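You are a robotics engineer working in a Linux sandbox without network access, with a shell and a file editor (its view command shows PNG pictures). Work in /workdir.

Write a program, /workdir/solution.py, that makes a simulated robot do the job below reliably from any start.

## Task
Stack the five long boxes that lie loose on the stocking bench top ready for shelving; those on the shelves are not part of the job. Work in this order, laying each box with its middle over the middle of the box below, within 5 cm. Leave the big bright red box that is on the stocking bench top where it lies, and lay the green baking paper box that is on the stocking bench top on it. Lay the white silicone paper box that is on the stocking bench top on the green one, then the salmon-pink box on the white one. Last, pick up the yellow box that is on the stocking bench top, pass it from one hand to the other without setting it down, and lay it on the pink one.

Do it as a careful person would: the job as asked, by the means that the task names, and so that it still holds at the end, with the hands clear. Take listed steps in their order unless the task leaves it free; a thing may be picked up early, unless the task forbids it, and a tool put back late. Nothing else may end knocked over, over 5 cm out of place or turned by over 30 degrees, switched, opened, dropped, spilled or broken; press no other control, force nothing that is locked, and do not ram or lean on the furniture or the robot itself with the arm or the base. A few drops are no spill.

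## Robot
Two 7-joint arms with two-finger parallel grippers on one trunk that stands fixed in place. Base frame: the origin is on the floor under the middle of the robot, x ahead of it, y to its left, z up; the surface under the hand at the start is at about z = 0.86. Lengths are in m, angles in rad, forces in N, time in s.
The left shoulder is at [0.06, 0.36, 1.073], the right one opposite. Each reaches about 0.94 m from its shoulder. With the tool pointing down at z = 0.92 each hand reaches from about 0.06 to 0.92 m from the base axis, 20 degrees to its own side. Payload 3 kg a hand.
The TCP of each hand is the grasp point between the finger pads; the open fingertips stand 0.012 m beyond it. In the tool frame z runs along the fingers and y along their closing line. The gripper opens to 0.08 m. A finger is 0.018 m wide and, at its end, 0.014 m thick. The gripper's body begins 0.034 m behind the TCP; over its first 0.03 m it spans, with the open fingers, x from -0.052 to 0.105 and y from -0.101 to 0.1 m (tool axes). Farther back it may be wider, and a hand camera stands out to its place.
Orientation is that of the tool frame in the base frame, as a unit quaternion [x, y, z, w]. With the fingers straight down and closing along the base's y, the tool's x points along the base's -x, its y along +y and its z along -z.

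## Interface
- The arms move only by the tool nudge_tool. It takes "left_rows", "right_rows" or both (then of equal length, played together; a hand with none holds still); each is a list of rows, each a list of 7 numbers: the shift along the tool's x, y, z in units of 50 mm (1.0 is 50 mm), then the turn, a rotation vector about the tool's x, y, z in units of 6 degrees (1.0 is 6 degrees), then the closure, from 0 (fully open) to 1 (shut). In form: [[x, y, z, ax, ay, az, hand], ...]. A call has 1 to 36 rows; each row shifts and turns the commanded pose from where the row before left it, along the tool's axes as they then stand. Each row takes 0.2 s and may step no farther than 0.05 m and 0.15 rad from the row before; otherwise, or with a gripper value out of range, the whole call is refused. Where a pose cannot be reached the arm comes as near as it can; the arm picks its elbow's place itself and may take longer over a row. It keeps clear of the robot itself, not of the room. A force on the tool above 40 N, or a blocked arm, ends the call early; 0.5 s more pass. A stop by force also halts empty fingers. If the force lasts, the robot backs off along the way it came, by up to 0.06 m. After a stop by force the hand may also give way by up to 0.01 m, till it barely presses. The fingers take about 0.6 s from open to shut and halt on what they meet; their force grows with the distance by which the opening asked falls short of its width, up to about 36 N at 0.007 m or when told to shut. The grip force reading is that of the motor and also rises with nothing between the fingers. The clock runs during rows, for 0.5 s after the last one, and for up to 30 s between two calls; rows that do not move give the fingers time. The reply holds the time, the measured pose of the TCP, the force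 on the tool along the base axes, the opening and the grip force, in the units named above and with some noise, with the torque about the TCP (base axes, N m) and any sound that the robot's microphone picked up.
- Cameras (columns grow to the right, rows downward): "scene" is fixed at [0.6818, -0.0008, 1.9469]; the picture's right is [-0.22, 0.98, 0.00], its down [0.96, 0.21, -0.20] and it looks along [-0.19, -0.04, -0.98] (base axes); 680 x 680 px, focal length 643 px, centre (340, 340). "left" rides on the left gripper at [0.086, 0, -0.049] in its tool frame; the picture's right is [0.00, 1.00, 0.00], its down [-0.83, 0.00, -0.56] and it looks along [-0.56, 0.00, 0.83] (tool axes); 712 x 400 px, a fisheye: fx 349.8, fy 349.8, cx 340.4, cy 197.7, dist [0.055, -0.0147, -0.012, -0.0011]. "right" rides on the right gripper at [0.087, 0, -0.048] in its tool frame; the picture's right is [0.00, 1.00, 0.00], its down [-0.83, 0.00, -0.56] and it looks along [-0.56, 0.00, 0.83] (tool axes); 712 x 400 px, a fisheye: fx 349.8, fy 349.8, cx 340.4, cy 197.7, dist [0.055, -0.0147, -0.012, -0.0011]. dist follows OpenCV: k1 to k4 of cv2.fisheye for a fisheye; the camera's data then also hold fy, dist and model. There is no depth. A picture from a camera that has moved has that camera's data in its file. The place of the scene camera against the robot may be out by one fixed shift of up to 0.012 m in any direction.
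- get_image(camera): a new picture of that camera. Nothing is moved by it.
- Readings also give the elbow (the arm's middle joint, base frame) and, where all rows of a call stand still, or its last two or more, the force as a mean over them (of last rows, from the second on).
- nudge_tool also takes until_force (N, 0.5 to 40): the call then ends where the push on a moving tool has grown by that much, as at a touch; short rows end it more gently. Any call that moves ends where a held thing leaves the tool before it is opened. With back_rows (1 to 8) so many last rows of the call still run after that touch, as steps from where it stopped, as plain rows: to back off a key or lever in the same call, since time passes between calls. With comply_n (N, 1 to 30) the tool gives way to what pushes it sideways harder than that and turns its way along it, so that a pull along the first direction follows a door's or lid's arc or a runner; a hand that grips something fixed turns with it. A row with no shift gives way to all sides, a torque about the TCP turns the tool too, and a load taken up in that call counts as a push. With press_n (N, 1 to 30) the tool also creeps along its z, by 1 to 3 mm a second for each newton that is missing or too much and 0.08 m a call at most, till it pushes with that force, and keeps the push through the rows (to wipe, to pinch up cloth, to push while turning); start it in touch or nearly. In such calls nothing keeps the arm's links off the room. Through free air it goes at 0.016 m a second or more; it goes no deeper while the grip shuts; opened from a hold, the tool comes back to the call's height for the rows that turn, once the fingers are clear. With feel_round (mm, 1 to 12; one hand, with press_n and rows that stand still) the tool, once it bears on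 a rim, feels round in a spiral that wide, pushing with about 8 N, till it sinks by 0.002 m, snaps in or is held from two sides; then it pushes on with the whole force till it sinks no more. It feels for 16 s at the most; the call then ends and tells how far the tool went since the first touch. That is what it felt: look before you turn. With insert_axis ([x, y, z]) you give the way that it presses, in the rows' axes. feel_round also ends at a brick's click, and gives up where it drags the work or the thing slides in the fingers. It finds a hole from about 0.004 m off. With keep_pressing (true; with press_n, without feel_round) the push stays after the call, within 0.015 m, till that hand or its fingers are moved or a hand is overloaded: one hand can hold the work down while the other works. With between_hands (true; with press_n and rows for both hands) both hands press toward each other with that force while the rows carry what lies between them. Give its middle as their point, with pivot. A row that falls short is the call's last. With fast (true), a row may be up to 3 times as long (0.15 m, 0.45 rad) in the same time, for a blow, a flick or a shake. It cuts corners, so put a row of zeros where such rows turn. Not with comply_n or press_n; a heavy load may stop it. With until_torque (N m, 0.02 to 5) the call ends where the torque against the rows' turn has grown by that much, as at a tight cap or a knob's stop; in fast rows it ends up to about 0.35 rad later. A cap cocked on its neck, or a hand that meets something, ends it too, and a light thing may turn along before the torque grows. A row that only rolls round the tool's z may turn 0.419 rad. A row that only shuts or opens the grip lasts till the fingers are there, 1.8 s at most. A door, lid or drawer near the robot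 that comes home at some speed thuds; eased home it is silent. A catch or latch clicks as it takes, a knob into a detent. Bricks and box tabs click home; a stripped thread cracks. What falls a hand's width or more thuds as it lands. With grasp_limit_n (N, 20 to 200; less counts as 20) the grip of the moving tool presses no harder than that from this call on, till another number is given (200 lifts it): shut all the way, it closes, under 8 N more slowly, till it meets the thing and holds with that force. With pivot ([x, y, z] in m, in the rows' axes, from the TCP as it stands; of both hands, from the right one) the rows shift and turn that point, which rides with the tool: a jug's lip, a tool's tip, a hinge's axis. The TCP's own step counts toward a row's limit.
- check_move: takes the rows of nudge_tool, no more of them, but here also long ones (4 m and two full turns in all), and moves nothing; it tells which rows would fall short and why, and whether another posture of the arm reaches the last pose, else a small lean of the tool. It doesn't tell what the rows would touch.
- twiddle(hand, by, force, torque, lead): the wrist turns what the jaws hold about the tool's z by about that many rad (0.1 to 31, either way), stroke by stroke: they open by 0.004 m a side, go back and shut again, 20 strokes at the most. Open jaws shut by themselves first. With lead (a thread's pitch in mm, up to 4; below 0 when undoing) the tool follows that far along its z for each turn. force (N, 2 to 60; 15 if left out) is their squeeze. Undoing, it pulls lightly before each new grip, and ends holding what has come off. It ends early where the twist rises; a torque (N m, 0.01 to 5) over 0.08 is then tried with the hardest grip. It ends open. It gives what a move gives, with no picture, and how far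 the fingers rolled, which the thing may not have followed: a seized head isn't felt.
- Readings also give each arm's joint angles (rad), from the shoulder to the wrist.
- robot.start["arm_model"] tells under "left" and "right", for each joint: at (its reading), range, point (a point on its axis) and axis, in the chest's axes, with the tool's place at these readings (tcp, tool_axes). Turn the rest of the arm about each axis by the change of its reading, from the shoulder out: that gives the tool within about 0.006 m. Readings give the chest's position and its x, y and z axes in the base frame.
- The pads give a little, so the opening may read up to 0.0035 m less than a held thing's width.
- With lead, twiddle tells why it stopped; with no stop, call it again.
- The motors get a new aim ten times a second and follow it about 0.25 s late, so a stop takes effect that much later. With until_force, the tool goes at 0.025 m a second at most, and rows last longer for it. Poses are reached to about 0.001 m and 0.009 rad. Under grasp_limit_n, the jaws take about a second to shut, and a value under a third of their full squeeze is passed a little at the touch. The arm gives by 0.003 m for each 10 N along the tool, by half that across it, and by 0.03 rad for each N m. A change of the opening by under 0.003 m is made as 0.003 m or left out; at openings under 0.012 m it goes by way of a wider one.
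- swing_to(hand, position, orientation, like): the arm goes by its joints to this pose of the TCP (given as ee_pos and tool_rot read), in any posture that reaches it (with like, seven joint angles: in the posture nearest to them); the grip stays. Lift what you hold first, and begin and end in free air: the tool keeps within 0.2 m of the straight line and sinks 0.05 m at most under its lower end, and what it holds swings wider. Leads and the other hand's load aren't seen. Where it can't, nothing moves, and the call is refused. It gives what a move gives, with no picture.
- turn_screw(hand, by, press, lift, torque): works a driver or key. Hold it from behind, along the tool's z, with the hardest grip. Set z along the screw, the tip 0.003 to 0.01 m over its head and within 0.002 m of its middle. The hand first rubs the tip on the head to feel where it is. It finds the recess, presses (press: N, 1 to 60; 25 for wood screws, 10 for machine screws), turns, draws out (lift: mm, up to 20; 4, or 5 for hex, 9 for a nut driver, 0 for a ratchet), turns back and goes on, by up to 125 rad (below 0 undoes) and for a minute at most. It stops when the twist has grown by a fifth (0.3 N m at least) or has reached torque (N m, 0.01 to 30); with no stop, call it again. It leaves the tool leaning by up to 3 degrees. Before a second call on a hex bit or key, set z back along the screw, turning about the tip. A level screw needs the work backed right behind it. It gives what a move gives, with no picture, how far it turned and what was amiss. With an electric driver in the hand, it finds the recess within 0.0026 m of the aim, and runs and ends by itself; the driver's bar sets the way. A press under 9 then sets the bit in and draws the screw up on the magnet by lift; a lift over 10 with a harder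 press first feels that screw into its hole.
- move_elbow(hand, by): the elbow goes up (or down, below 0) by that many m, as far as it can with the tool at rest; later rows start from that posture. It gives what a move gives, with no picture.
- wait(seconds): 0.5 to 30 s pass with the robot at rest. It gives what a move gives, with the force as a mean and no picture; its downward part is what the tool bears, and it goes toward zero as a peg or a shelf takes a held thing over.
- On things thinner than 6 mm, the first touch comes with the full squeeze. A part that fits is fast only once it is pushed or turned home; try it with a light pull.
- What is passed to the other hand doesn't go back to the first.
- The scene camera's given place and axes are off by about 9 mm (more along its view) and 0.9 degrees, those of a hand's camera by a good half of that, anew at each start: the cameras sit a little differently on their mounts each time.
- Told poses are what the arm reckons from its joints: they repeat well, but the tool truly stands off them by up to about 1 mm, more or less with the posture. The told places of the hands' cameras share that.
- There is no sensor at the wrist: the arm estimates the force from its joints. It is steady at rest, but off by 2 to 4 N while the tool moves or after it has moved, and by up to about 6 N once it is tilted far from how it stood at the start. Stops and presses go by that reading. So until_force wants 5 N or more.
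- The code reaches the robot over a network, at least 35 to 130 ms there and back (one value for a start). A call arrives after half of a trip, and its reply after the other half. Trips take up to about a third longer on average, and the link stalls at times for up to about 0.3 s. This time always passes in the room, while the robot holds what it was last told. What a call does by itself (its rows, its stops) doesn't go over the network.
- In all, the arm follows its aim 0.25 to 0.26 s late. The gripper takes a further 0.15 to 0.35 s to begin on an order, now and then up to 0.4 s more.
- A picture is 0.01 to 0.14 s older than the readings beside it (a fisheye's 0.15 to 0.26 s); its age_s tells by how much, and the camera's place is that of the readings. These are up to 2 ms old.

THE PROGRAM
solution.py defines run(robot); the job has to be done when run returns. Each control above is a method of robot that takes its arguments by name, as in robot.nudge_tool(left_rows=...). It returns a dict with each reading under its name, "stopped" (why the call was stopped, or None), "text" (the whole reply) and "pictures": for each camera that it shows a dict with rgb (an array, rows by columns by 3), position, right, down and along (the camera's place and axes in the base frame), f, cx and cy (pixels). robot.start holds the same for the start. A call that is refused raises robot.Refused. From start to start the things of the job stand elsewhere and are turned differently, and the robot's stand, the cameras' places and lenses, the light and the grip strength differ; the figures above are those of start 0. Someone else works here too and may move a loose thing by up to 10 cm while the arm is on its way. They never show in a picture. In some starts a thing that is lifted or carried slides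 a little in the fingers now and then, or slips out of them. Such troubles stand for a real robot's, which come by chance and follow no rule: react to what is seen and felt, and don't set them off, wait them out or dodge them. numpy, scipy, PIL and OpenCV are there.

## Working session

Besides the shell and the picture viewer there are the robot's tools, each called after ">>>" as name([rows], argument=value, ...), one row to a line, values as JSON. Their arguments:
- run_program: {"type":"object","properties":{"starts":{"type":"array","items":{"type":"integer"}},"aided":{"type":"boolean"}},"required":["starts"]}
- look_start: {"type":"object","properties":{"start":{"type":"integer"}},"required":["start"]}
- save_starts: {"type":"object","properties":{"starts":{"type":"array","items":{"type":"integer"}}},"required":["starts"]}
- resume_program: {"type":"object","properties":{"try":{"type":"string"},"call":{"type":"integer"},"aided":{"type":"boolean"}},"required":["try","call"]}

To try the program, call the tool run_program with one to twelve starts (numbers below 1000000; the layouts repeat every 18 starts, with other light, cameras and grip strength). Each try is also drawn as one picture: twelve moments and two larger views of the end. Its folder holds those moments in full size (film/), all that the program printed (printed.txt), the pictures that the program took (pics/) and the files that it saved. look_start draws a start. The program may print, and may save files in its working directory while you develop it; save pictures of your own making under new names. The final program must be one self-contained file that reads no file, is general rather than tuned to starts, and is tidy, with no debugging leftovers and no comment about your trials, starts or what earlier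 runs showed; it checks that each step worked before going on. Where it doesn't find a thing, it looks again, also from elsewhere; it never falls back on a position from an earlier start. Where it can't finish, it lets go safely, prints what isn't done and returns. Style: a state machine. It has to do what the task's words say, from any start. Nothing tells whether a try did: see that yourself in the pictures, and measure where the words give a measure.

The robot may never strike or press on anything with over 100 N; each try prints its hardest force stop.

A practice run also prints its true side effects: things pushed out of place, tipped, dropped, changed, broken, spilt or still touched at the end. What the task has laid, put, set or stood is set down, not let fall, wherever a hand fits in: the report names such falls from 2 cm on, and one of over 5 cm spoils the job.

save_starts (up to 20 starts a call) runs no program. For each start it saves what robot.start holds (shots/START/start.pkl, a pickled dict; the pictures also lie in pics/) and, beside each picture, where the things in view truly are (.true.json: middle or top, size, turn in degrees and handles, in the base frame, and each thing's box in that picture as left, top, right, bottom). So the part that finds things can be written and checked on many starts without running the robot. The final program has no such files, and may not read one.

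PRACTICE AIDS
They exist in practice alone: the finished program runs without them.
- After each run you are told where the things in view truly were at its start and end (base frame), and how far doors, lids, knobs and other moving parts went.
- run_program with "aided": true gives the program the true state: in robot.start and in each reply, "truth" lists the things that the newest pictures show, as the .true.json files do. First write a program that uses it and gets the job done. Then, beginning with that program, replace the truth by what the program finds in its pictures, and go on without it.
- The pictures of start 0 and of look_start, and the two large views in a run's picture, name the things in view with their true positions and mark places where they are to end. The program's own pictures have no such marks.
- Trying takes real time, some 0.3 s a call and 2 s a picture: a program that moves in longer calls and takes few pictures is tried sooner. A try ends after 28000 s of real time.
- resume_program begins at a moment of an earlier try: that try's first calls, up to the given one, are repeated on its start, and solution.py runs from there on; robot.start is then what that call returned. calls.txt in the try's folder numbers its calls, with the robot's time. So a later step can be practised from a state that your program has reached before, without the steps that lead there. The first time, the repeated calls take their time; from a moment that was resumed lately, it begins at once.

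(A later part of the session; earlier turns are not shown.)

>>> run_program(starts=[2005,2023,2010,2028,1999,2017,2015,2033,2003,2014,2000,2007], aided=true)

```text
start 2005: the program ran to its end; ended at 395 s after 235 calls; force stops 0; side effects: foil spare was dropped, not set down; picture: runs/065_start2005/film.png
truly, at the start (base frame, m): baking paper box middle [0.397, -0.354, 0.889], turned -89.0 degrees; zip bag box middle [0.543, -0.29, 0.891], turned -90.0 degrees; silicone paper box middle [0.645, -0.387, 0.885], turned 101.0 degrees; kitchen foil box middle [0.655, 0.08, 0.888], turned -90.0 degrees; cling film box middle [0.444, 0.012, 0.885], turned -178.0 degrees; front carton flap middle [0.794, 0.055, 1.007], turned to 128.0 degrees (shut 0.0, open 150.0); handle bag roll middle [0.879, 0.057, 0.935], turned -90.0 degrees; handle bag roll middle [0.852, 0.057, 0.89], turned -90.0 degrees; right carton flap middle [0.905, -0.119, 1.01], turned to 112.0 degrees (shut 0.0, open 150.0); left carton flap middle [0.905, 0.226, 1.011], turned to 108.0 degrees (shut 0.0, open 150.0); rubber stamp middle [0.73, 0.265, 0.899], turned -82.0 degrees; handle bag roll middle [0.931, 0.055, 0.935], turned -90.0 degrees; delivery note middle [0.61, 0.27, 0.86], turned -94.0 degrees; open carton middle [0.905, 0.055, 0.916], turned -90.0 degrees; handle bag roll middle [0.905, 0.055, 0.89], turned -90.0 degrees; back carton flap middle [1.0, 0.055, 1.016], turned to 102.0 degrees (shut 0.0, open 150.0)
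truly, at the end (base frame, m): baking paper box middle [0.542, -0.288, 0.95], turned -90.0 degrees; zip bag box middle [0.543, -0.29, 0.891], turned -90.0 degrees; silicone paper box middle [0.543, -0.288, 1.004], turned 90.0 degrees; kitchen foil box middle [0.543, -0.287, 1.057], turned -90.0 degrees; cling film box middle [0.544, -0.287, 1.109], turned -90.0 degrees; sponge middle [0.42, 0.55, 0.876]; ink pad middle [0.42, 0.4, 0.868], turned -90.0 degrees; kitchen scale middle [0.655, 0.605, 0.869], turned 0.0 degrees
truly, parts that move: front carton flap turns from 0 (shut) to 150 (open) degrees: 128 at the start, 128 to 128 on the way, 128 at the end; right carton flap turns from 0 (shut) to 150 (open) degrees: 112 at the start, 112 to 112 on the way, 112 at the end; left carton flap turns from 0 (shut) to 150 (open) degrees: 108 at the start, 108 to 108 on the way, 108 at the end; back carton flap turns from 0 (shut) to 150 (open) degrees: 102 at the start, 102 to 102 on the way, 102 at the end; clear key slides from 0 (shut) to 4 (open) mm: -0 at the start, -0 to -0 on the way, -0 at the end; print key slides from 0 (shut) to 4 (open) mm: -0 at the start, -0 to -0 on the way, -0 at the end
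[27s] Setback in lay: the right hand did not get there: stopped in row 5 (right hand): the held thing left the tool; the commanded pose 
[51s] Setback in lay: the right hand did not get there: stopped in row 4 (right hand): the held thing left the tool; the commanded pose 
[176s] Setback in lay: the right hand did not get there: injected in row 3 of 11
[237s] Setback in lay: the right hand did not get there: injected in row 1 of 11
[276s] Setback in lay: the right hand did not get there: injected in row 1 of 11
[395s] The five boxes are stacked.

start 2023: the program ran to its end; ended at 756 s after 423 calls; force stops 0; side effects: bench box was dropped, not set down; picture: runs/065_start2023/film.png
truly, at the start (base frame, m): baking paper box middle [0.397, -0.354, 0.889], turned -89.0 degrees; zip bag box middle [0.543, -0.29, 0.891], turned -90.0 degrees; silicone paper box middle [0.645, -0.387, 0.885], turned 101.0 degrees; kitchen foil box middle [0.655, 0.08, 0.888], turned -90.0 degrees; cling film box middle [0.444, 0.012, 0.885], turned -178.0 degrees; front carton flap middle [0.794, 0.055, 1.007], turned to 128.0 degrees (shut 0.0, open 150.0); right carton flap middle [0.905, -0.119, 1.01], turned to 112.0 degrees (shut 0.0, open 150.0); handle bag roll middle [0.879, 0.057, 0.935], turned -90.0 degrees; handle bag roll middle [0.852, 0.057, 0.89], turned -90.0 degrees; open carton middle [0.905, 0.055, 0.916], turned -90.0 degrees; handle bag roll middle [0.931, 0.055, 0.935], turned -90.0 degrees; handle bag roll middle [0.905, 0.055, 0.89], turned -90.0 degrees; delivery note middle [0.61, 0.27, 0.86], turned -94.0 degrees; rubber stamp middle [0.73, 0.265, 0.899], turned -82.0 degrees; left carton flap middle [0.905, 0.226, 1.011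], turned to 108.0 degrees (shut 0.0, open 150.0); back carton flap middle [1.0, 0.055, 1.016], turned to 102.0 degrees (shut 0.0, open 150.0)
truly, at the end (base frame, m): baking paper box middle [0.542, -0.29, 0.95], turned -90.0 degrees; zip bag box middle [0.543, -0.29, 0.891], turned -90.0 degrees; silicone paper box middle [0.541, -0.289, 1.004], turned 90.0 degrees; kitchen foil box middle [0.539, -0.288, 1.057], turned -89.0 degrees; cling film box middle [0.537, -0.289, 1.109], turned -89.0 degrees; sponge middle [0.42, 0.55, 0.876]; ink pad middle [0.42, 0.4, 0.868], turned -90.0 degrees; kitchen scale middle [0.655, 0.605, 0.869], turned 0.0 degrees
truly, parts that move: front carton flap turns from 0 (shut) to 150 (open) degrees: 128 at the start, 128 to 128 on the way, 128 at the end; right carton flap turns from 0 (shut) to 150 (open) degrees: 112 at the start, 112 to 112 on the way, 112 at the end; left carton flap turns from 0 (shut) to 150 (open) degrees: 108 at the start, 108 to 108 on the way, 108 at the end; back carton flap turns from 0 (shut) to 150 (open) degrees: 102 at the start, 102 to 102 on the way, 102 at the end; clear key slides from 0 (shut) to 4 (open) mm: -0 at the start, -0 to -0 on the way, -0 at the end; top bench drawer slides from 0 (shut) to 400 (open) mm: 0 at the start, 0 to 0 on the way, 0 at the end; print key slides from 0 (shut) to 4 (open) mm: -0 at the start, -0 to -0 on the way, -0 at the end
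[88s] Setback in grasp: the white box sat badly in the fingers
[111s] Setback in aim: the right hand did not get there: stopped in row 6 (right hand): the held thing left the tool; the commanded pose 
[152s] Setback in lay: the right hand did not get there: stopped in row 5 (right hand): the held thing left the tool; the commanded pose 
[223s] Setback in aim: the right hand did not get there: stopped in row 23 (right hand): the held thing left the tool; the commanded pose
[313s] Setback in pass: the right hand did not get hold of the yellow box
[357s] Setback in pass: the left hand did not get there: stopped in row 4 (left hand): the held thing left the tool; the commanded pose i
[422s] Setback in aim: the right hand did not get there: stopped in row 14 (right hand): the held thing left the tool; the commanded pose
[465s] Setback in lay: the right hand did not get there: injected in row 7 of 13
[528s] Setback in lay: the right hand did not get there: injected in row 7 of 13
[583s] Setback in grasp: the right hand did not get there: stopped in row 6 (right hand): the held thing left the tool; the commanded pos
[674s] Setback in lay: the right hand did not get there: injected in row 3 of 13
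[716s] Setback in grasp: the yellow box sat badly in the fingers
[755s] The five boxes are stacked.

start 2010: the program ran to its end; ended at 457 s after 257 calls; force stops 1, the hardest at 40 N; side effects: bench box was dropped, not set down; picture: runs/065_start2010/film.png
truly, at the start (base frame, m): baking paper box middle [0.407, -0.368, 0.889], turned 73.0 degrees; zip bag box middle [0.543, -0.29, 0.891], turned -90.0 degrees; silicone paper box middle [0.726, -0.367, 0.885], turned -85.0 degrees; kitchen foil box middle [0.655, 0.08, 0.888], turned -90.0 degrees; cling film box middle [0.434, 0.182, 0.885], turned 48.0 degrees; delivery note middle [0.61, 0.27, 0.86], turned -94.0 degrees; front carton flap middle [0.794, 0.055, 1.007], turned to 128.0 degrees (shut 0.0, open 150.0); ink pad middle [0.42, 0.4, 0.868], turned -90.0 degrees
truly, at the end (base frame, m): baking paper box middle [0.543, -0.29, 0.95], turned 90.0 degrees; zip bag box middle [0.543, -0.29, 0.891], turned -90.0 degrees; silicone paper box middle [0.543, -0.291, 1.004], turned -90.0 degrees; kitchen foil box middle [0.542, -0.292, 1.056], turned -90.0 degrees; cling film box middle [0.541, -0.292, 1.109], turned 90.0 degrees; sponge middle [0.42, 0.55, 0.876]; ink pad middle [0.42, 0.4, 0.868], turned -90.0 degrees; kitchen scale middle [0.655, 0.605, 0.869], turned 0.0 degrees
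truly, parts that move: front carton flap turns from 0 (shut) to 150 (open) degrees: 128 at the start, 128 to 128 on the way, 128 at the end; right carton flap turns from 0 (shut) to 150 (open) degrees: 112 at the start, 112 to 112 on the way, 112 at the end; left carton flap turns from 0 (shut) to 150 (open) degrees: 108 at the start, 108 to 108 on the way, 108 at the end; clear key slides from 0 (shut) to 4 (open) mm: -0 at the start, -0 to -0 on the way, -0 at the end; print key slides from 0 (shut) to 4 (open) mm: -0 at the start, -0 to -0 on the way, -0 at the end; kitchen scale tare button slides from 0 (shut) to 2 (open) mm: -0 at the start, -0 to -0 on the way, -0 at the end; station power switch turns from -12 (shut) to 12 (open) degrees: 12 at the start, 12 to 12 on the way, 12 at the end; top bench drawer slides from 0 (shut) to 400 (open) mm: 0 at the start, 0 to 0 on the way, 0 at the end
[156s] Setback in lay: the right hand did not get there: injected in row 6 of 12
[180s] Setback in pull: the right hand did not get there: stopped in row 2 (right hand): the force on the tool passed its limit at 40 N (
[219s] Setback in lay: the right hand did not get there: injected in row 4 of 13
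[279s] Setback in lay: the right hand did not get there: injected in row 8 of 13
[456s] The five boxes are stacked.

start 2028: the program ran to its end; ended at 294 s after 173 calls; force stops 0; side effects: foil spare was dropped, not set down; bench box was dropped, not set down; picture: runs/065_start2028/film.png
truly, at the start (base frame, m): baking paper box middle [0.407, -0.368, 0.889], turned 73.0 degrees; zip bag box middle [0.543, -0.29, 0.891], turned -90.0 degrees; silicone paper box middle [0.726, -0.367, 0.885], turned -85.0 degrees; kitchen foil box middle [0.655, 0.08, 0.888], turned -90.0 degrees; cling film box middle [0.434, 0.182, 0.885], turned 48.0 degrees; front carton flap middle [0.794, 0.055, 1.007], turned to 128.0 degrees (shut 0.0, open 150.0); handle bag roll middle [0.879, 0.057, 0.935], turned -90.0 degrees; handle bag roll middle [0.852, 0.057, 0.89], turned -90.0 degrees; right carton flap middle [0.905, -0.119, 1.01], turned to 112.0 degrees (shut 0.0, open 150.0); rubber stamp middle [0.73, 0.265, 0.899], turned -82.0 degrees; left carton flap middle [0.905, 0.226, 1.011], turned to 108.0 degrees (shut 0.0, open 150.0); delivery note middle [0.61, 0.27, 0.86], turned -94.0 degrees; handle bag roll middle [0.931, 0.055, 0.935], turned -90.0 degrees; open carton middle [0.905, 0.055, 0.916], turned -90.0 degrees; handle bag roll middle [0.905, 0.055, 0.89], turned -90.0 degrees; back carton flap middle [1.0, 0.055, 1.016], turned to 102.0 degrees (shut 0.0, open 150.0)
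truly, at the end (base frame, m): baking paper box middle [0.544, -0.29, 0.95], turned 90.0 degrees; zip bag box middle [0.543, -0.29, 0.891], turned -90.0 degrees; silicone paper box middle [0.544, -0.291, 1.004], turned -90.0 degrees; kitchen foil box middle [0.544, -0.291, 1.057], turned -90.0 degrees; cling film box middle [0.545, -0.292, 1.109], turned 90.0 degrees; sponge middle [0.42, 0.55, 0.876]; ink pad middle [0.42, 0.4, 0.868], turned -90.0 degrees; kitchen scale middle [0.655, 0.605, 0.869], turned 0.0 degrees
truly, parts that move: front carton flap turns from 0 (shut) to 150 (open) degrees: 128 at the start, 128 to 128 on the way, 128 at the end; right carton flap turns from 0 (shut) to 150 (open) degrees: 112 at the start, 112 to 112 on the way, 112 at the end; left carton flap turns from 0 (shut) to 150 (open) degrees: 108 at the start, 108 to 108 on the way, 108 at the end; back carton flap turns from 0 (shut) to 150 (open) degrees: 102 at the start, 102 to 102 on the way, 102 at the end; clear key slides from 0 (shut) to 4 (open) mm: -0 at the start, -0 to -0 on the way, -0 at the end; print key slides from 0 (shut) to 4 (open) mm: -0 at the start, -0 to -0 on the way, -0 at the end; kitchen scale tare button slides from 0 (shut) to 2 (open) mm: -0 at the start, -0 to -0 on the way, -0 at the end; station power switch turns from -12 (shut) to 12 (open) degrees: 12 at the start, 12 to 12 on the way, 12 at the end
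[91s] Setback in lay: the right hand did not get there: injected in row 1 of 11
[187s] Setback in aim: the right hand did not get there: stopped in row 7 (right hand): the held thing left the tool; the commanded pose 
[241s] Setback in lay: the right hand did not get there: injected in row 1 of 13
[294s] The five boxes are stacked.

start 1999: the program ran to its end; ended at 336 s after 201 calls; force stops 0; side effects: bench box was dropped, not set down; foil spare was dropped, not set down; picture: runs/065_start1999/film.png
truly, at the start (base frame, m): baking paper box middle [0.413, -0.263, 0.889], turned -94.0 degrees; zip bag box middle [0.566, -0.36, 0.891], turned 94.0 degrees; silicone paper box middle [0.709, -0.268, 0.885], turned -87.0 degrees; kitchen foil box middle [0.705, 0.18, 0.888], turned -90.0 degrees; cling film box middle [0.467, 0.108, 0.885], turned 6.0 degrees; front carton flap middle [0.844, 0.155, 1.007], turned to 128.0 degrees (shut 0.0, open 150.0); delivery note middle [0.66, 0.37, 0.86], turned -94.0 degrees; rubber stamp middle [0.78, 0.365, 0.899], turned -82.0 degrees; handle bag roll middle [0.929, 0.157, 0.935], turned -90.0 degrees; handle bag roll middle [0.902, 0.157, 0.89], turned -90.0 degrees; right carton flap middle [0.955, -0.019, 1.01], turned to 112.0 degrees (shut 0.0, open 150.0); left carton flap middle [0.955, 0.326, 1.011], turned to 108.0 degrees (shut 0.0, open 150.0); open carton middle [0.955, 0.155, 0.916], turned -90.0 degrees; handle bag roll middle [0.955, 0.155, 0.89], turned -90.0 degrees; handle bag roll middle [0.981, 0.155, 0.935], turned -90.0 degrees
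truly, at the end (base frame, m): baking paper box middle [0.566, -0.36, 0.951], turned -86.0 degrees; zip bag box middle [0.566, -0.36, 0.891], turned 94.0 degrees; silicone paper box middle [0.564, -0.361, 1.004], turned -86.0 degrees; kitchen foil box middle [0.562, -0.35, 1.057], turned -86.0 degrees; cling film box middle [0.559, -0.352, 1.109], turned 94.0 degrees; sponge middle [0.47, 0.65, 0.876]; ink pad middle [0.47, 0.5, 0.868], turned -90.0 degrees
truly, parts that move: front carton flap turns from 0 (shut) to 150 (open) degrees: 128 at the start, 128 to 128 on the way, 128 at the end; right carton flap turns from 0 (shut) to 150 (open) degrees: 112 at the start, 112 to 112 on the way, 112 at the end; left carton flap turns from 0 (shut) to 150 (open) degrees: 108 at the start, 108 to 108 on the way, 108 at the end; clear key slides from 0 (shut) to 4 (open) mm: -0 at the start, -0 to -0 on the way, -0 at the end
[29s] Setback in lay: the right hand did not get there: injected in row 3 of 10
[163s] Setback in lay: the right hand did not get there: injected in row 6 of 13
[288s] Setback in lay: the right hand did not get there: injected in row 2 of 10
[336s] The five boxes are stacked.

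start 2017: the program ran to its end; ended at 492 s after 292 calls; force stops 0; side effects: foil spare was dropped, not set down; picture: runs/065_start2017/film.png
truly, at the start (base frame, m): baking paper box middle [0.413, -0.263, 0.889], turned -94.0 degrees; zip bag box middle [0.566, -0.36, 0.891], turned 94.0 degrees; silicone paper box middle [0.709, -0.268, 0.885], turned -87.0 degrees; kitchen foil box middle [0.705, 0.18, 0.888], turned -90.0 degrees; cling film box middle [0.467, 0.108, 0.885], turned 7.0 degrees; front carton flap middle [0.844, 0.155, 1.007], turned to 128.0 degrees (shut 0.0, open 150.0); handle bag roll middle [0.929, 0.157, 0.935], turned -90.0 degrees; handle bag roll middle [0.902, 0.157, 0.89], turned -90.0 degrees; rubber stamp middle [0.78, 0.365, 0.899], turned -82.0 degrees; left carton flap middle [0.955, 0.326, 1.011], turned to 108.0 degrees (shut 0.0, open 150.0); delivery note middle [0.66, 0.37, 0.86], turned -94.0 degrees; right carton flap middle [0.955, -0.019, 1.01], turned to 112.0 degrees (shut 0.0, open 150.0); handle bag roll middle [0.981, 0.155, 0.935], turned -90.0 degrees; open carton middle [0.955, 0.155, 0.916], turned -90.0 degrees; back carton flap middle [1.05, 0.155, 1.016], turned to 102.0 degrees (shut 0.0, open 150.0); clear key middle [0.843, 0.454, 0.901], slid to -0.0 (shut 0.0, open 0.004)
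truly, at the end (base frame, m): baking paper box middle [0.567, -0.36, 0.951], turned -86.0 degrees; zip bag box middle [0.566, -0.36, 0.891], turned 94.0 degrees; silicone paper box middle [0.566, -0.36, 1.004], turned -86.0 degrees; kitchen foil box middle [0.565, -0.361, 1.057], turned -86.0 degrees; cling film box middle [0.565, -0.359, 1.109], turned 94.0 degrees; sponge middle [0.47, 0.65, 0.876]; ink pad middle [0.47, 0.5, 0.868], turned -90.0 degrees
truly, parts that move: front carton flap turns from 0 (shut) to 150 (open) degrees: 128 at the start, 128 to 128 on the way, 128 at the end; left carton flap turns from 0 (shut) to 150 (open) degrees: 108 at the start, 108 to 108 on the way, 108 at the end; right carton flap turns from 0 (shut) to 150 (open) degrees: 112 at the start, 112 to 112 on the way, 112 at the end; back carton flap turns from 0 (shut) to 150 (open) degrees: 102 at the start, 102 to 102 on the way, 102 at the end; clear key slides from 0 (shut) to 4 (open) mm: -0 at the start, -0 to -0 on the way, -0 at the end; right cupboard door turns from 0 (shut) to 105 (open) degrees: 0 at the start, 0 to 0 on the way, 0 at the end; top bench drawer slides from 0 (shut) to 400 (open) mm: 0 at the start, 0 to 0 on the way, 0 at the end; station power switch turns from -12 (shut) to 12 (open) degrees: 12 at the start, 12 to 12 on the way, 12 at the end
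[33s] Setback in grasp: the green box sat badly in the fingers
[58s] Setback in lay: the right hand did not get there: stopped in row 7 (right hand): the held thing left the tool; the commanded pose 
[94s] Setback in aim: the right hand did not get there: stopped in row 7 (right hand): the held thing left the tool; the commanded pose 
[130s] Setback in aim: the right hand did not get there: stopped in row 5 (right hand): the held thing left the tool; the commanded pose 
[168s] Setback in lay: the right hand did not get there: injected in row 1 of 10
[304s] Setback in lay: the right hand did not get there: injected in row 3 of 13
[344s] Setback in lay: the right hand did not get there: injected in row 3 of 13
[386s] Setback in grasp: the pink box sat badly in the fingers
[492s] The five boxes are stacked.

start 2015: the program ran to its end; ended at 445 s after 252 calls; force stops 1, the hardest at 40 N; side effects: box white was dropped, not set down; picture: runs/065_start2015/film.png
truly, at the start (base frame, m): baking paper box middle [0.392, -0.181, 0.889], turned 79.0 degrees; zip bag box middle [0.587, -0.253, 0.891], turned 105.0 degrees; silicone paper box middle [0.74, -0.195, 0.885], turned -78.0 degrees; kitchen foil box middle [0.655, 0.23, 0.888], turned -90.0 degrees; cling film box middle [0.469, 0.269, 0.885], turned -79.0 degrees; front carton flap middle [0.794, 0.205, 1.007], turned to 128.0 degrees (shut 0.0, open 150.0); delivery note middle [0.61, 0.42, 0.86], turned -94.0 degrees; rubber stamp middle [0.73, 0.415, 0.899], turned -82.0 degrees; handle bag roll middle [0.852, 0.207, 0.89], turned -90.0 degrees; handle bag roll middle [0.879, 0.207, 0.935], turned -90.0 degrees; ink pad middle [0.42, 0.55, 0.868], turned -90.0 degrees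; right carton flap middle [0.905, 0.031, 1.01], turned to 112.0 degrees (shut 0.0, open 150.0)
truly, at the end (base frame, m): baking paper box middle [0.588, -0.251, 0.95], turned 105.0 degrees; zip bag box middle [0.587, -0.253, 0.891], turned 105.0 degrees; silicone paper box middle [0.587, -0.249, 1.004], turned -75.0 degrees; kitchen foil box middle [0.586, -0.243, 1.057], turned -75.0 degrees; cling film box middle [0.588, -0.24, 1.109], turned -75.0 degrees; ink pad middle [0.42, 0.55, 0.868], turned -90.0 degrees; sponge middle [0.42, 0.7, 0.876]; delivery note middle [0.612, 0.42, 0.86], turned -94.0 degrees
truly, parts that move: front carton flap turns from 0 (shut) to 150 (open) degrees: 128 at the start, 128 to 128 on the way, 128 at the end; right carton flap turns from 0 (shut) to 150 (open) degrees: 112 at the start, 112 to 112 on the way, 112 at the end; left carton flap turns from 0 (shut) to 150 (open) degrees: 108 at the start, 108 to 108 on the way, 108 at the end; clear key slides from 0 (shut) to 4 (open) mm: -0 at the start, -0 to -0 on the way, -0 at the end; station power switch turns from -12 (shut) to 12 (open) degrees: 12 at the start, 12 to 12 on the way, 12 at the end; back carton flap turns from 0 (shut) to 150 (open) degrees: 102 at the start, 102 to 102 on the way, 102 at the end; print key slides from 0 (shut) to 4 (open) mm: -0 at the start, -0 to -0 on the way, -0 at the end
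[62s] Setback in grasp: the white box sat badly in the fingers
[91s] Setback in grasp: the white box sat badly in the fingers
[118s] Setback in lay: the right hand did not get there: injected in row 1 of 11
[178s] Setback in lay: the right hand did not get there: injected in row 4 of 10
[276s] Setback in aim: the left hand did not get there: stopped in row 9 (left hand): the held thing left the tool; the commanded pose is
[383s] Setback in aim: the left hand did not get there: injected in row 12 of 31
[445s] The five boxes are stacked.

start 2033: the program ran to its end; ended at 560 s after 310 calls; force stops 0; side effects: bench box was dropped, not set down; picture: runs/065_start2033/film.png
truly, at the start (base frame, m): baking paper box middle [0.392, -0.181, 0.889], turned 79.0 degrees; zip bag box middle [0.587, -0.253, 0.891], turned 105.0 degrees; silicone paper box middle [0.74, -0.195, 0.885], turned -78.0 degrees; kitchen foil box middle [0.655, 0.23, 0.888], turned -90.0 degrees; cling film box middle [0.469, 0.269, 0.885], turned -79.0 degrees; front carton flap middle [0.794, 0.205, 1.007], turned to 128.0 degrees (shut 0.0, open 150.0); delivery note middle [0.61, 0.42, 0.86], turned -94.0 degrees; right carton flap middle [0.905, 0.031, 1.01], turned to 112.0 degrees (shut 0.0, open 150.0); handle bag roll middle [0.879, 0.207, 0.935], turned -90.0 degrees
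truly, at the end (base frame, m): baking paper box middle [0.59, -0.252, 0.951], turned 104.0 degrees; zip bag box middle [0.587, -0.253, 0.891], turned 105.0 degrees; silicone paper box middle [0.589, -0.252, 1.004], turned -76.0 degrees; kitchen foil box middle [0.588, -0.251, 1.057], turned -76.0 degrees; cling film box middle [0.589, -0.255, 1.109], turned 105.0 degrees; ink pad middle [0.42, 0.55, 0.868], turned -90.0 degrees; sponge middle [0.42, 0.7, 0.876]; delivery note middle [0.612, 0.42, 0.86], turned -94.0 degrees
truly, parts that move: front carton flap turns from 0 (shut) to 150 (open) degrees: 128 at the start, 128 to 128 on the way, 128 at the end; right carton flap turns from 0 (shut) to 150 (open) degrees: 112 at the start, 112 to 112 on the way, 112 at the end; left carton flap turns from 0 (shut) to 150 (open) degrees: 108 at the start, 108 to 108 on the way, 108 at the end; clear key slides from 0 (shut) to 4 (open) mm: -0 at the start, -0 to -0 on the way, -0 at the end; station power switch turns from -12 (shut) to 12 (open) degrees: 12 at the start, 12 to 12 on the way, 12 at the end; print key slides from 0 (shut) to 4 (open) mm: -0 at the start, -0 to -0 on the way, -0 at the end; left cupboard door turns from 0 (shut) to 105 (open) degrees: 0 at the start, 0 to 0 on the way, 0 at the end; right cupboard door turns from 0 (shut) to 105 (open) degrees: 0 at the start, 0 to 0 on the way, 0 at the end
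[29s] Setback in aim: the right hand did not get there: stopped in row 7 (right hand): the held thing left the tool; the commanded pose 
[96s] Setback in aim: the right hand did not get there: stopped in row 6 (right hand): the held thing left the tool; the commanded pose 
[210s] Setback in grasp: the yellow box sat badly in the fingers
[238s] Setback in grasp: the yellow box sat badly in the fingers
[296s] Setback in lay: the right hand did not get there: injected in row 8 of 14
[464s] Setback in lay: the right hand did not get there: injected in row 3 of 13
[505s] Setback in lay: the right hand did not get there: injected in row 1 of 13
[560s] The five boxes are stacked.

start 2003: the program ran to its end; ended at 339 s after 198 calls; force stops 0; side effects: bench box was dropped, not set down; picture: runs/065_start2003/film.png
truly, at the start (base frame, m): baking paper box middle [0.447, -0.324, 0.889], turned 110.0 degrees; zip bag box middle [0.593, -0.29, 0.891], turned -90.0 degrees; silicone paper box middle [0.759, -0.269, 0.885], turned 89.0 degrees; kitchen foil box middle [0.705, 0.08, 0.888], turned -90.0 degrees; cling film box middle [0.498, 0.028, 0.885], turned -40.0 degrees; front carton flap middle [0.844, 0.055, 1.007], turned to 128.0 degrees (shut 0.0, open 150.0); rubber stamp middle [0.78, 0.265, 0.899], turned -82.0 degrees; delivery note middle [0.66, 0.27, 0.86], turned -94.0 degrees; left carton flap middle [0.955, 0.226, 1.011], turned to 108.0 degrees (shut 0.0, open 150.0); handle bag roll middle [0.929, 0.057, 0.935], turned -90.0 degrees; handle bag roll middle [0.902, 0.057, 0.89], turned -90.0 degrees; handle bag roll middle [0.981, 0.055, 0.935], turned -90.0 degrees; open carton middle [0.955, 0.055, 0.916], turned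 -90.0 degrees; clear key middle [0.843, 0.354, 0.901], slid to -0.0 (shut 0.0, open 0.004); handle bag roll middle [0.955, 0.055, 0.89], turned -90.0 degrees; right carton flap middle [0.955, -0.119, 1.01], turned to 112.0 degrees (shut 0.0, open 150.0)
truly, at the end (base frame, m): baking paper box middle [0.599, -0.29, 0.95], turned 90.0 degrees; zip bag box middle [0.595, -0.29, 0.891], turned -90.0 degrees; silicone paper box middle [0.597, -0.289, 1.004], turned 90.0 degrees; kitchen foil box middle [0.598, -0.29, 1.056], turned -90.0 degrees; cling film box middle [0.594, -0.29, 1.109], turned -90.0 degrees; sponge middle [0.47, 0.55, 0.876]; ink pad middle [0.47, 0.4, 0.868], turned -90.0 degrees
truly, parts that move: front carton flap turns from 0 (shut) to 150 (open) degrees: 128 at the start, 128 to 128 on the way, 128 at the end; left carton flap turns from 0 (shut) to 150 (open) degrees: 108 at the start, 108 to 108 on the way, 108 at the end; clear key slides from 0 (shut) to 4 (open) mm: -0 at the start, -0 to -0 on the way, -0 at the end; right carton flap turns from 0 (shut) to 150 (open) degrees: 112 at the start, 112 to 112 on the way, 112 at the end; print key slides from 0 (shut) to 4 (open) mm: -0 at the start, -0 to -0 on the way, -0 at the end; kitchen scale tare button slides from 0 (shut) to 2 (open) mm: -0 at the start, -0 to -0 on the way, -0 at the end; station power switch turns from -12 (shut) to 12 (open) degrees: 12 at the start, 12 to 12 on the way, 12 at the end
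[26s] Setback in aim: the right hand did not get there: stopped in row 4 (right hand): the held thing left the tool; the commanded pose 
[74s] Setback in lay: the right hand did not get there: injected in row 4 of 11
[237s] Setback in lay: the right hand did not get there: injected in row 7 of 12
[285s] Setback in lay: the right hand did not get there: injected in row 4 of 12
[339s] The five boxes are stacked.

start 2014: the program ran to its end; ended at 375 s after 209 calls; force stops 0; side effects: bench box was dropped, not set down; picture: runs/065_start2014/film.png
truly, at the start (base frame, m): baking paper box middle [0.41, -0.116, 0.889], turned -90.0 degrees; zip bag box middle [0.524, -0.139, 0.891], turned 99.0 degrees; silicone paper box middle [0.694, -0.262, 0.885], turned 74.0 degrees; kitchen foil box middle [0.655, 0.23, 0.888], turned -90.0 degrees; cling film box middle [0.445, 0.262, 0.885], turned -63.0 degrees; front carton flap middle [0.794, 0.205, 1.007], turned to 128.0 degrees (shut 0.0, open 150.0); rubber stamp middle [0.73, 0.415, 0.899], turned -82.0 degrees; delivery note middle [0.61, 0.42, 0.86], turned -94.0 degrees; handle bag roll middle [0.879, 0.207, 0.935], turned -90.0 degrees; left carton flap middle [0.905, 0.376, 1.011], turned to 108.0 degrees (shut 0.0, open 150.0); handle bag roll middle [0.852, 0.207, 0.89], turned -90.0 degrees; open carton middle [0.905, 0.205, 0.916], turned -90.0 degrees; handle bag roll middle [0.931, 0.205, 0.935], turned -90.0 degrees; handle bag roll middle [0.905, 0.205, 0.89], turned -90.0 degrees; clear key middle [0.793, 0.504, 0.901], slid to -0.0 (shut 0.0, open 0.004); right carton flap middle [0.905, 0.031, 1.01], turned to 112.0 degrees (shut 0.0, open 150.0)
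truly, at the end (base frame, m): baking paper box middle [0.523, -0.139, 0.951], turned -81.0 degrees; zip bag box middle [0.524, -0.139, 0.891], turned 99.0 degrees; silicone paper box middle [0.522, -0.141, 1.004], turned 99.0 degrees; kitchen foil box middle [0.523, -0.142, 1.057], turned -81.0 degrees; cling film box middle [0.524, -0.143, 1.109], turned -82.0 degrees; ink pad middle [0.42, 0.55, 0.868], turned -90.0 degrees; sponge middle [0.42, 0.7, 0.876]; delivery note middle [0.614, 0.42, 0.86], turned -94.0 degrees
truly, parts that move: front carton flap turns from 0 (shut) to 150 (open) degrees: 128 at the start, 128 to 128 on the way, 128 at the end; left carton flap turns from 0 (shut) to 150 (open) degrees: 108 at the start, 108 to 108 on the way, 108 at the end; clear key slides from 0 (shut) to 4 (open) mm: -0 at the start, -0 to -0 on the way, -0 at the end; right carton flap turns from 0 (shut) to 150 (open) degrees: 112 at the start, 112 to 112 on the way, 112 at the end; print key slides from 0 (shut) to 4 (open) mm: -0 at the start, -0 to -0 on the way, -0 at the end; station power switch turns from -12 (shut) to 12 (open) degrees: 12 at the start, 12 to 12 on the way, 12 at the end; top bench drawer slides from 0 (shut) to 400 (open) mm: 0 at the start, 0 to 0 on the way, 0 at the end; left cupboard door turns from 0 (shut) to 105 (open) degrees: 0 at the start, 0 to 0 on the way, 0 at the end
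[161s] Setback in lay: the right hand did not get there: injected in row 4 of 13
[220s] Setback in lay: the right hand did not get there: injected in row 5 of 13
[261s] Setback in lay: the right hand did not get there: injected in row 7 of 13
[375s] The five boxes are stacked.

start 2000: the program ran to its end; ended at 378 s after 213 calls; force stops 0; side effects: bench box was dropped, not set down; foil spare was dropped, not set down; picture: runs/065_start2000/film.png
truly, at the start (base frame, m): baking paper box middle [0.528, 0.048, 0.889], turned 3.0 degrees; zip bag box middle [0.591, -0.198, 0.891], turned 102.0 degrees; silicone paper box middle [0.78, -0.118, 0.885], turned -88.0 degrees; kitchen foil box middle [0.705, 0.28, 0.888], turned -90.0 degrees; cling film box middle [0.509, 0.205, 0.885], turned -29.0 degrees; front carton flap middle [0.844, 0.255, 1.007], turned to 128.0 degrees (shut 0.0, open 150.0); delivery note middle [0.66, 0.47, 0.86], turned -94.0 degrees; rubber stamp middle [0.78, 0.465, 0.899], turned -82.0 degrees; handle bag roll middle [0.929, 0.257, 0.935], turned -90.0 degrees; handle bag roll middle [0.902, 0.257, 0.89], turned -90.0 degrees; left carton flap middle [0.955, 0.426, 1.011], turned to 108.0 degrees (shut 0.0, open 150.0); open carton middle [0.955, 0.255, 0.916], turned -90.0 degrees; handle bag roll middle [0.981, 0.255, 0.935], turned -90.0 degrees; right carton flap middle [0.955, 0.081, 1.01], turned to 112.0 degrees (shut 0.0, open 150.0); clear key middle [0.843, 0.554, 0.901], slid to -0.0 (shut 0.0, open 0.004); back carton flap middle [1.05, 0.255, 1.016], turned to 102.0 degrees (shut 0.0, open 150.0)
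truly, at the end (base frame, m): baking paper box middle [0.592, -0.198, 0.951], turned -78.0 degrees; zip bag box middle [0.591, -0.198, 0.891], turned 102.0 degrees; silicone paper box middle [0.593, -0.198, 1.004], turned -78.0 degrees; kitchen foil box middle [0.595, -0.196, 1.057], turned -78.0 degrees; cling film box middle [0.595, -0.195, 1.109], turned -77.0 degrees; ink pad middle [0.47, 0.6, 0.868], turned -90.0 degrees; sponge middle [0.47, 0.75, 0.876]
truly, parts that move: front carton flap turns from 0 (shut) to 150 (open) degrees: 128 at the start, 128 to 128 on the way, 128 at the end; left carton flap turns from 0 (shut) to 150 (open) degrees: 108 at the start, 108 to 108 on the way, 108 at the end; right carton flap turns from 0 (shut) to 150 (open) degrees: 112 at the start, 112 to 112 on the way, 112 at the end; clear key slides from 0 (shut) to 4 (open) mm: -0 at the start, -0 to -0 on the way, -0 at the end; back carton flap turns from 0 (shut) to 150 (open) degrees: 102 at the start, 102 to 102 on the way, 102 at the end; print key slides from 0 (shut) to 4 (open) mm: -0 at the start, -0 to -0 on the way, -0 at the end
[64s] Setback in lay: the right hand did not get there: injected in row 3 of 11
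[161s] Setback in grasp: the pink box sat badly in the fingers
[190s] Setback in lay: the left hand did not get there: injected in row 1 of 8
[323s] Setback in lay: the right hand did not get there: injected in row 1 of 12
[378s] The five boxes are stacked.

start 2007: the program ran to its end; ended at 1143 s after 648 calls; force stops 1, the hardest at 40 N; side effects: foil spare tipped; foil spare was dropped, not set down; bench box was dropped, not set down; picture: runs/065_start2007/film.png
truly, at the start (base frame, m): baking paper box middle [0.434, -0.414, 0.889], turned 84.0 degrees; zip bag box middle [0.551, -0.31, 0.891], turned -94.0 degrees; silicone paper box middle [0.736, -0.342, 0.885], turned -92.0 degrees; kitchen foil box middle [0.755, 0.08, 0.888], turned -90.0 degrees; cling film box middle [0.504, 0.144, 0.885], turned -82.0 degrees; front carton flap middle [0.894, 0.055, 1.007], turned to 128.0 degrees (shut 0.0, open 150.0); delivery note middle [0.71, 0.27, 0.86], turned -94.0 degrees; rubber stamp middle [0.83, 0.265, 0.899], turned -82.0 degrees; handle bag roll middle [0.979, 0.057, 0.935], turned -90.0 degrees
truly, at the end (base frame, m): baking paper box middle [0.543, -0.311, 0.951], turned 87.0 degrees; zip bag box middle [0.548, -0.31, 0.891], turned -94.0 degrees; silicone paper box middle [0.543, -0.311, 1.005], turned -93.0 degrees; kitchen foil box middle [0.614, -0.311, 0.92], turned -93.0 degrees; cling film box middle [0.672, -0.304, 0.885], turned -92.0 degrees; sponge middle [0.52, 0.55, 0.876]; ink pad middle [0.52, 0.4, 0.868], turned -90.0 degrees
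truly, parts that move: front carton flap turns from 0 (shut) to 150 (open) degrees: 128 at the start, 128 to 128 on the way, 128 at the end; right cupboard door turns from 0 (shut) to 105 (open) degrees: 0 at the start, 0 to 0 on the way, 0 at the end; right carton flap turns from 0 (shut) to 150 (open) degrees: 112 at the start, 112 to 112 on the way, 112 at the end; left carton flap turns from 0 (shut) to 150 (open) degrees: 108 at the start, 108 to 108 on the way, 108 at the end; clear key slides from 0 (shut) to 4 (open) mm: -0 at the start, -0 to -0 on the way, -0 at the end; top bench drawer slides from 0 (shut) to 400 (open) mm: 0 at the start, 0 to 0 on the way, 0 at the end; print key slides from 0 (shut) to 4 (open) mm: -0 at the start, -0 to -0 on the way, -0 at the end; kitchen scale tare button slides from 0 (shut) to 2 (open) mm: -0 at the start, -0 to -0 on the way, -0 at the end
[28s] Setback in aim: the right hand did not get there: stopped in row 10 (right hand): the held thing left the tool; the commanded pose
[61s] The green box has rolled over and cannot be turned back; it is stacked as it lies.
[112s] Setback in aim: the right hand did not get there: stopped in row 5 (right hand): the held thing left the tool; the commanded pose 
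[150s] Setback in aim: the right hand did not get there: stopped in row 7 (right hand): the held thing left the tool; the commanded pose 
[289s] Setback in lay: the right hand did not get there: injected in row 5 of 13
[320s] Setback in lay: the right hand did not get there: injected in row 1 of 15
[360s] Setback in plan: the pink box is not to be seen
[380s] Setback in pull: the yellow box would not be drawn aside: stopped in row 13 (right hand): the force on the tool passed its limit a
[421s] Setback in plan: the pink box is not to be seen
[454s] Setback in plan: the pink box is not to be seen
[487s] Setback in plan: the pink box is not to be seen
[520s] Setback in plan: the pink box is not to be seen
[553s] Setback in plan: the pink box is not to be seen
[585s] Setback in plan: the pink box is not to be seen
[618s] Setback in plan: the pink box is not to be seen
[650s] Setback in plan: the pink box is not to be seen
[682s] Setback in plan: the pink box is not to be seen
[715s] Setback in plan: the pink box is not to be seen
[747s] Setback in plan: the pink box is not to be seen
[779s] Setback in plan: the pink box is not to be seen
[812s] Setback in plan: the pink box is not to be seen
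[845s] Setback in plan: the pink box is not to be seen
[878s] Setback in plan: the pink box is not to be seen
[911s] Setback in plan: the pink box is not to be seen
[944s] Setback in plan: the pink box is not to be seen
[977s] Setback in plan: the pink box is not to be seen
[1010s] Setback in plan: the pink box is not to be seen
[1044s] Setback in plan: the pink box is not to be seen
[1077s] Setback in plan: the pink box is not to be seen
[1110s] Setback in plan: the pink box is not to be seen
[1143s] Setback in plan: the pink box is not to be seen
[1143s] Not done. Not seen to be stacked: pink, yellow
```

```bash
cd /workdir && ls && ls dev src && cat dev/build.sh && wc -l src/*
```

```text
__pycache__
dev
pics
runs
shots
solution.py
src
src_v1
src_v2
src_v3
start0
dev:
a.png
b.png
base.py
build.sh
c1.txt
c2.txt
c3.txt
c4.txt
clean.py
clean_old.py
col.py
col2.py
data.py
e1.py
edit1.py
edit10.py
edit11.py
edit2.py
edit3.py
edit4.py
edit5.py
edit6.py
edit7.py
edit8.py
edit9.py
insp.pkl
insp.py
list.py
m0.png
m1.png
m2.png
mont.py
montage.py
probe_chk.py
probe_flip.py
probe_pull.py
probe_pull2.py
probe_read.py
probe_unfold.py
reg_new.pkl
reg_old.pkl
replay.py
sag.pkl
sag28.pkl
sag30.pkl
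slips049.png
solution_v2.py
solution_v3.py
sub.py
sum.py
t1.py
t15.py
t_arm.py
t_band.py
t_beside.py
t_carton.py
t_carton2.py
t_carton3.py
t_carton4.py
t_carton5.py
t_faces.py
t_fall.py
t_front.py
t_grips.py
t_held.py
t_hold.py
t_hold2.py
t_insp.py
t_insp2.py
t_insp3.py
t_insp4.py
t_moved.py
t_nocarton.py
t_notice.py
t_over.py
t_paper.py
t_plan.py
t_plan_old.py
t_rate.py
t_reg.py
t_reg2.py
t_roll.py
t_sag.py
t_sag2.py
t_scene.py
t_side.py
t_slip.py
t_tip.py
t_why.py
t_x.py
x_roll.py
x_stroke.py

src:
a_head.py
b_vision.py
c_body.py
d_plan.py
e_job.py
z_dev.py
#!/bin/bash
cd /workdir; cat src/[a-e]_*.py > dev/clean.py
if [ "$1" = clean ]; then cp dev/clean.py solution.py; else cat dev/clean.py src/z_dev.py | sed "s/^_INJECT = 0/_INJECT = ${1:-0}/; s/^_MEDDLE = 0/_MEDDLE = ${2:-0}/; s/^_UPSET = 0/_UPSET = ${3:-0}/" > solution.py; fi
python3 -m py_compile solution.py && wc -l solution.py
   165 src/a_head.py
   465 src/b_vision.py
   263 src/c_body.py
   473 src/d_plan.py
   572 src/e_job.py
   133 src/z_dev.py
  2071 total
```

```bash
cd /workdir && python3 dev/sum.py 65 2007 | grep -v "^ *$" | head -150
```

```text
065_start2007 gR[0,.019,.08,0,0] gR~c3.4_press-1,0,0_by_[_0.02_-0.____0.__] 
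      MOVED green call 24 t 49.2 [0.619, -0.371, 0.889] 86.0 -> [0.639, -0.372, 0.889] 84.0 tilt 90 L [0.3699, 0.5804, 1.2] R [0.6311, -0.3705, 0.9306]
      gR[0,.019,.07,0,0] 
      !! The green box has rolled over and cannot be turned back; it is stacked as it lies.
      inspect   t61 call32 cpu6.2 green FELL? tilt 90 -> stack [(1, 0.17), (0, 0.01)]
      wR wR 
      inspect   t134 call74 cpu0.2 white FELL? tilt 0 -> stack [(1, -0.05), (0, 0.01), (-1, 0.01), (0, -0.0)]
      wR 
      inspect   t172 call94 cpu0.2 white FELL? tilt 0 -> stack [(1, -0.04), (0, -0.01), (-1, 0.01), (0, -0.0)]
      pR[0,.023,.08,0,11.0] yL[.047,.018,.08,14.0,0] 
      FELL yellow {'centre': [0.656, -0.317, 0.885], 'yaw': -93.0, 'tilt': 0}
      pR> 
      FELL pink {'centre': [0.613, -0.319, 0.924], 'yaw': -93.0, 'tilt': 143}
      !! Setback in plan: the pink box is not to be seen
      yR~c8.6_press-1,0,36_by_[0.01_0.2__0.__] 
      MOVED pink call 208 t 380.2 [0.613, -0.319, 0.924] -93.0 -> [0.613, -0.311, 0.921] -93.0 tilt 146 L [0.3703, 0.5811, 1.1991] R [0.666, -0.2548, 0.9256]
      MOVED yellow call 208 t 380.2 [0.666, -0.317, 0.885] -93.0 -> [0.671, -0.303, 0.885] -92.0 tilt 0 L [0.3703, 0.5811, 1.1991] R [0.666, -0.2548, 0.9256]
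      stop call 208 stopped in row 13 (right hand): the force on the tool passed its limit at 40 N (the readin at [0.666, -0.2548, 0.9256] F [-1.0, 1.4, 5.2]
      !! Setback in pull: the yellow box would not be drawn aside: stopped in row 13 (right hand): the force on the tool passed its limit at 40 N (the readings are from after t
      !! Setback in plan: the pink box is not to be seen
      !! Setback in plan: the pink box is not to be seen
      !! Setback in plan: the pink box is not to be seen
      !! Setback in plan: the pink box is not to be seen
      !! Setback in plan: the pink box is not to be seen
      !! Setback in plan: the pink box is not to be seen
      !! Setback in plan: the pink box is not to be seen
      !! Setback in plan: the pink box is not to be seen
      !! Setback in plan: the pink box is not to be seen
      !! Setback in plan: the pink box is not to be seen
      !! Setback in plan: the pink box is not to be seen
      !! Setback in plan: the pink box is not to be seen
      err survey:10/15/37/1 sight:4/4/1/0.9 grasp:4/1/1/0.5 verify:1/1/1/0.8 aim:1/1/1/0.5 pass_over:5/1/4/0.3
```

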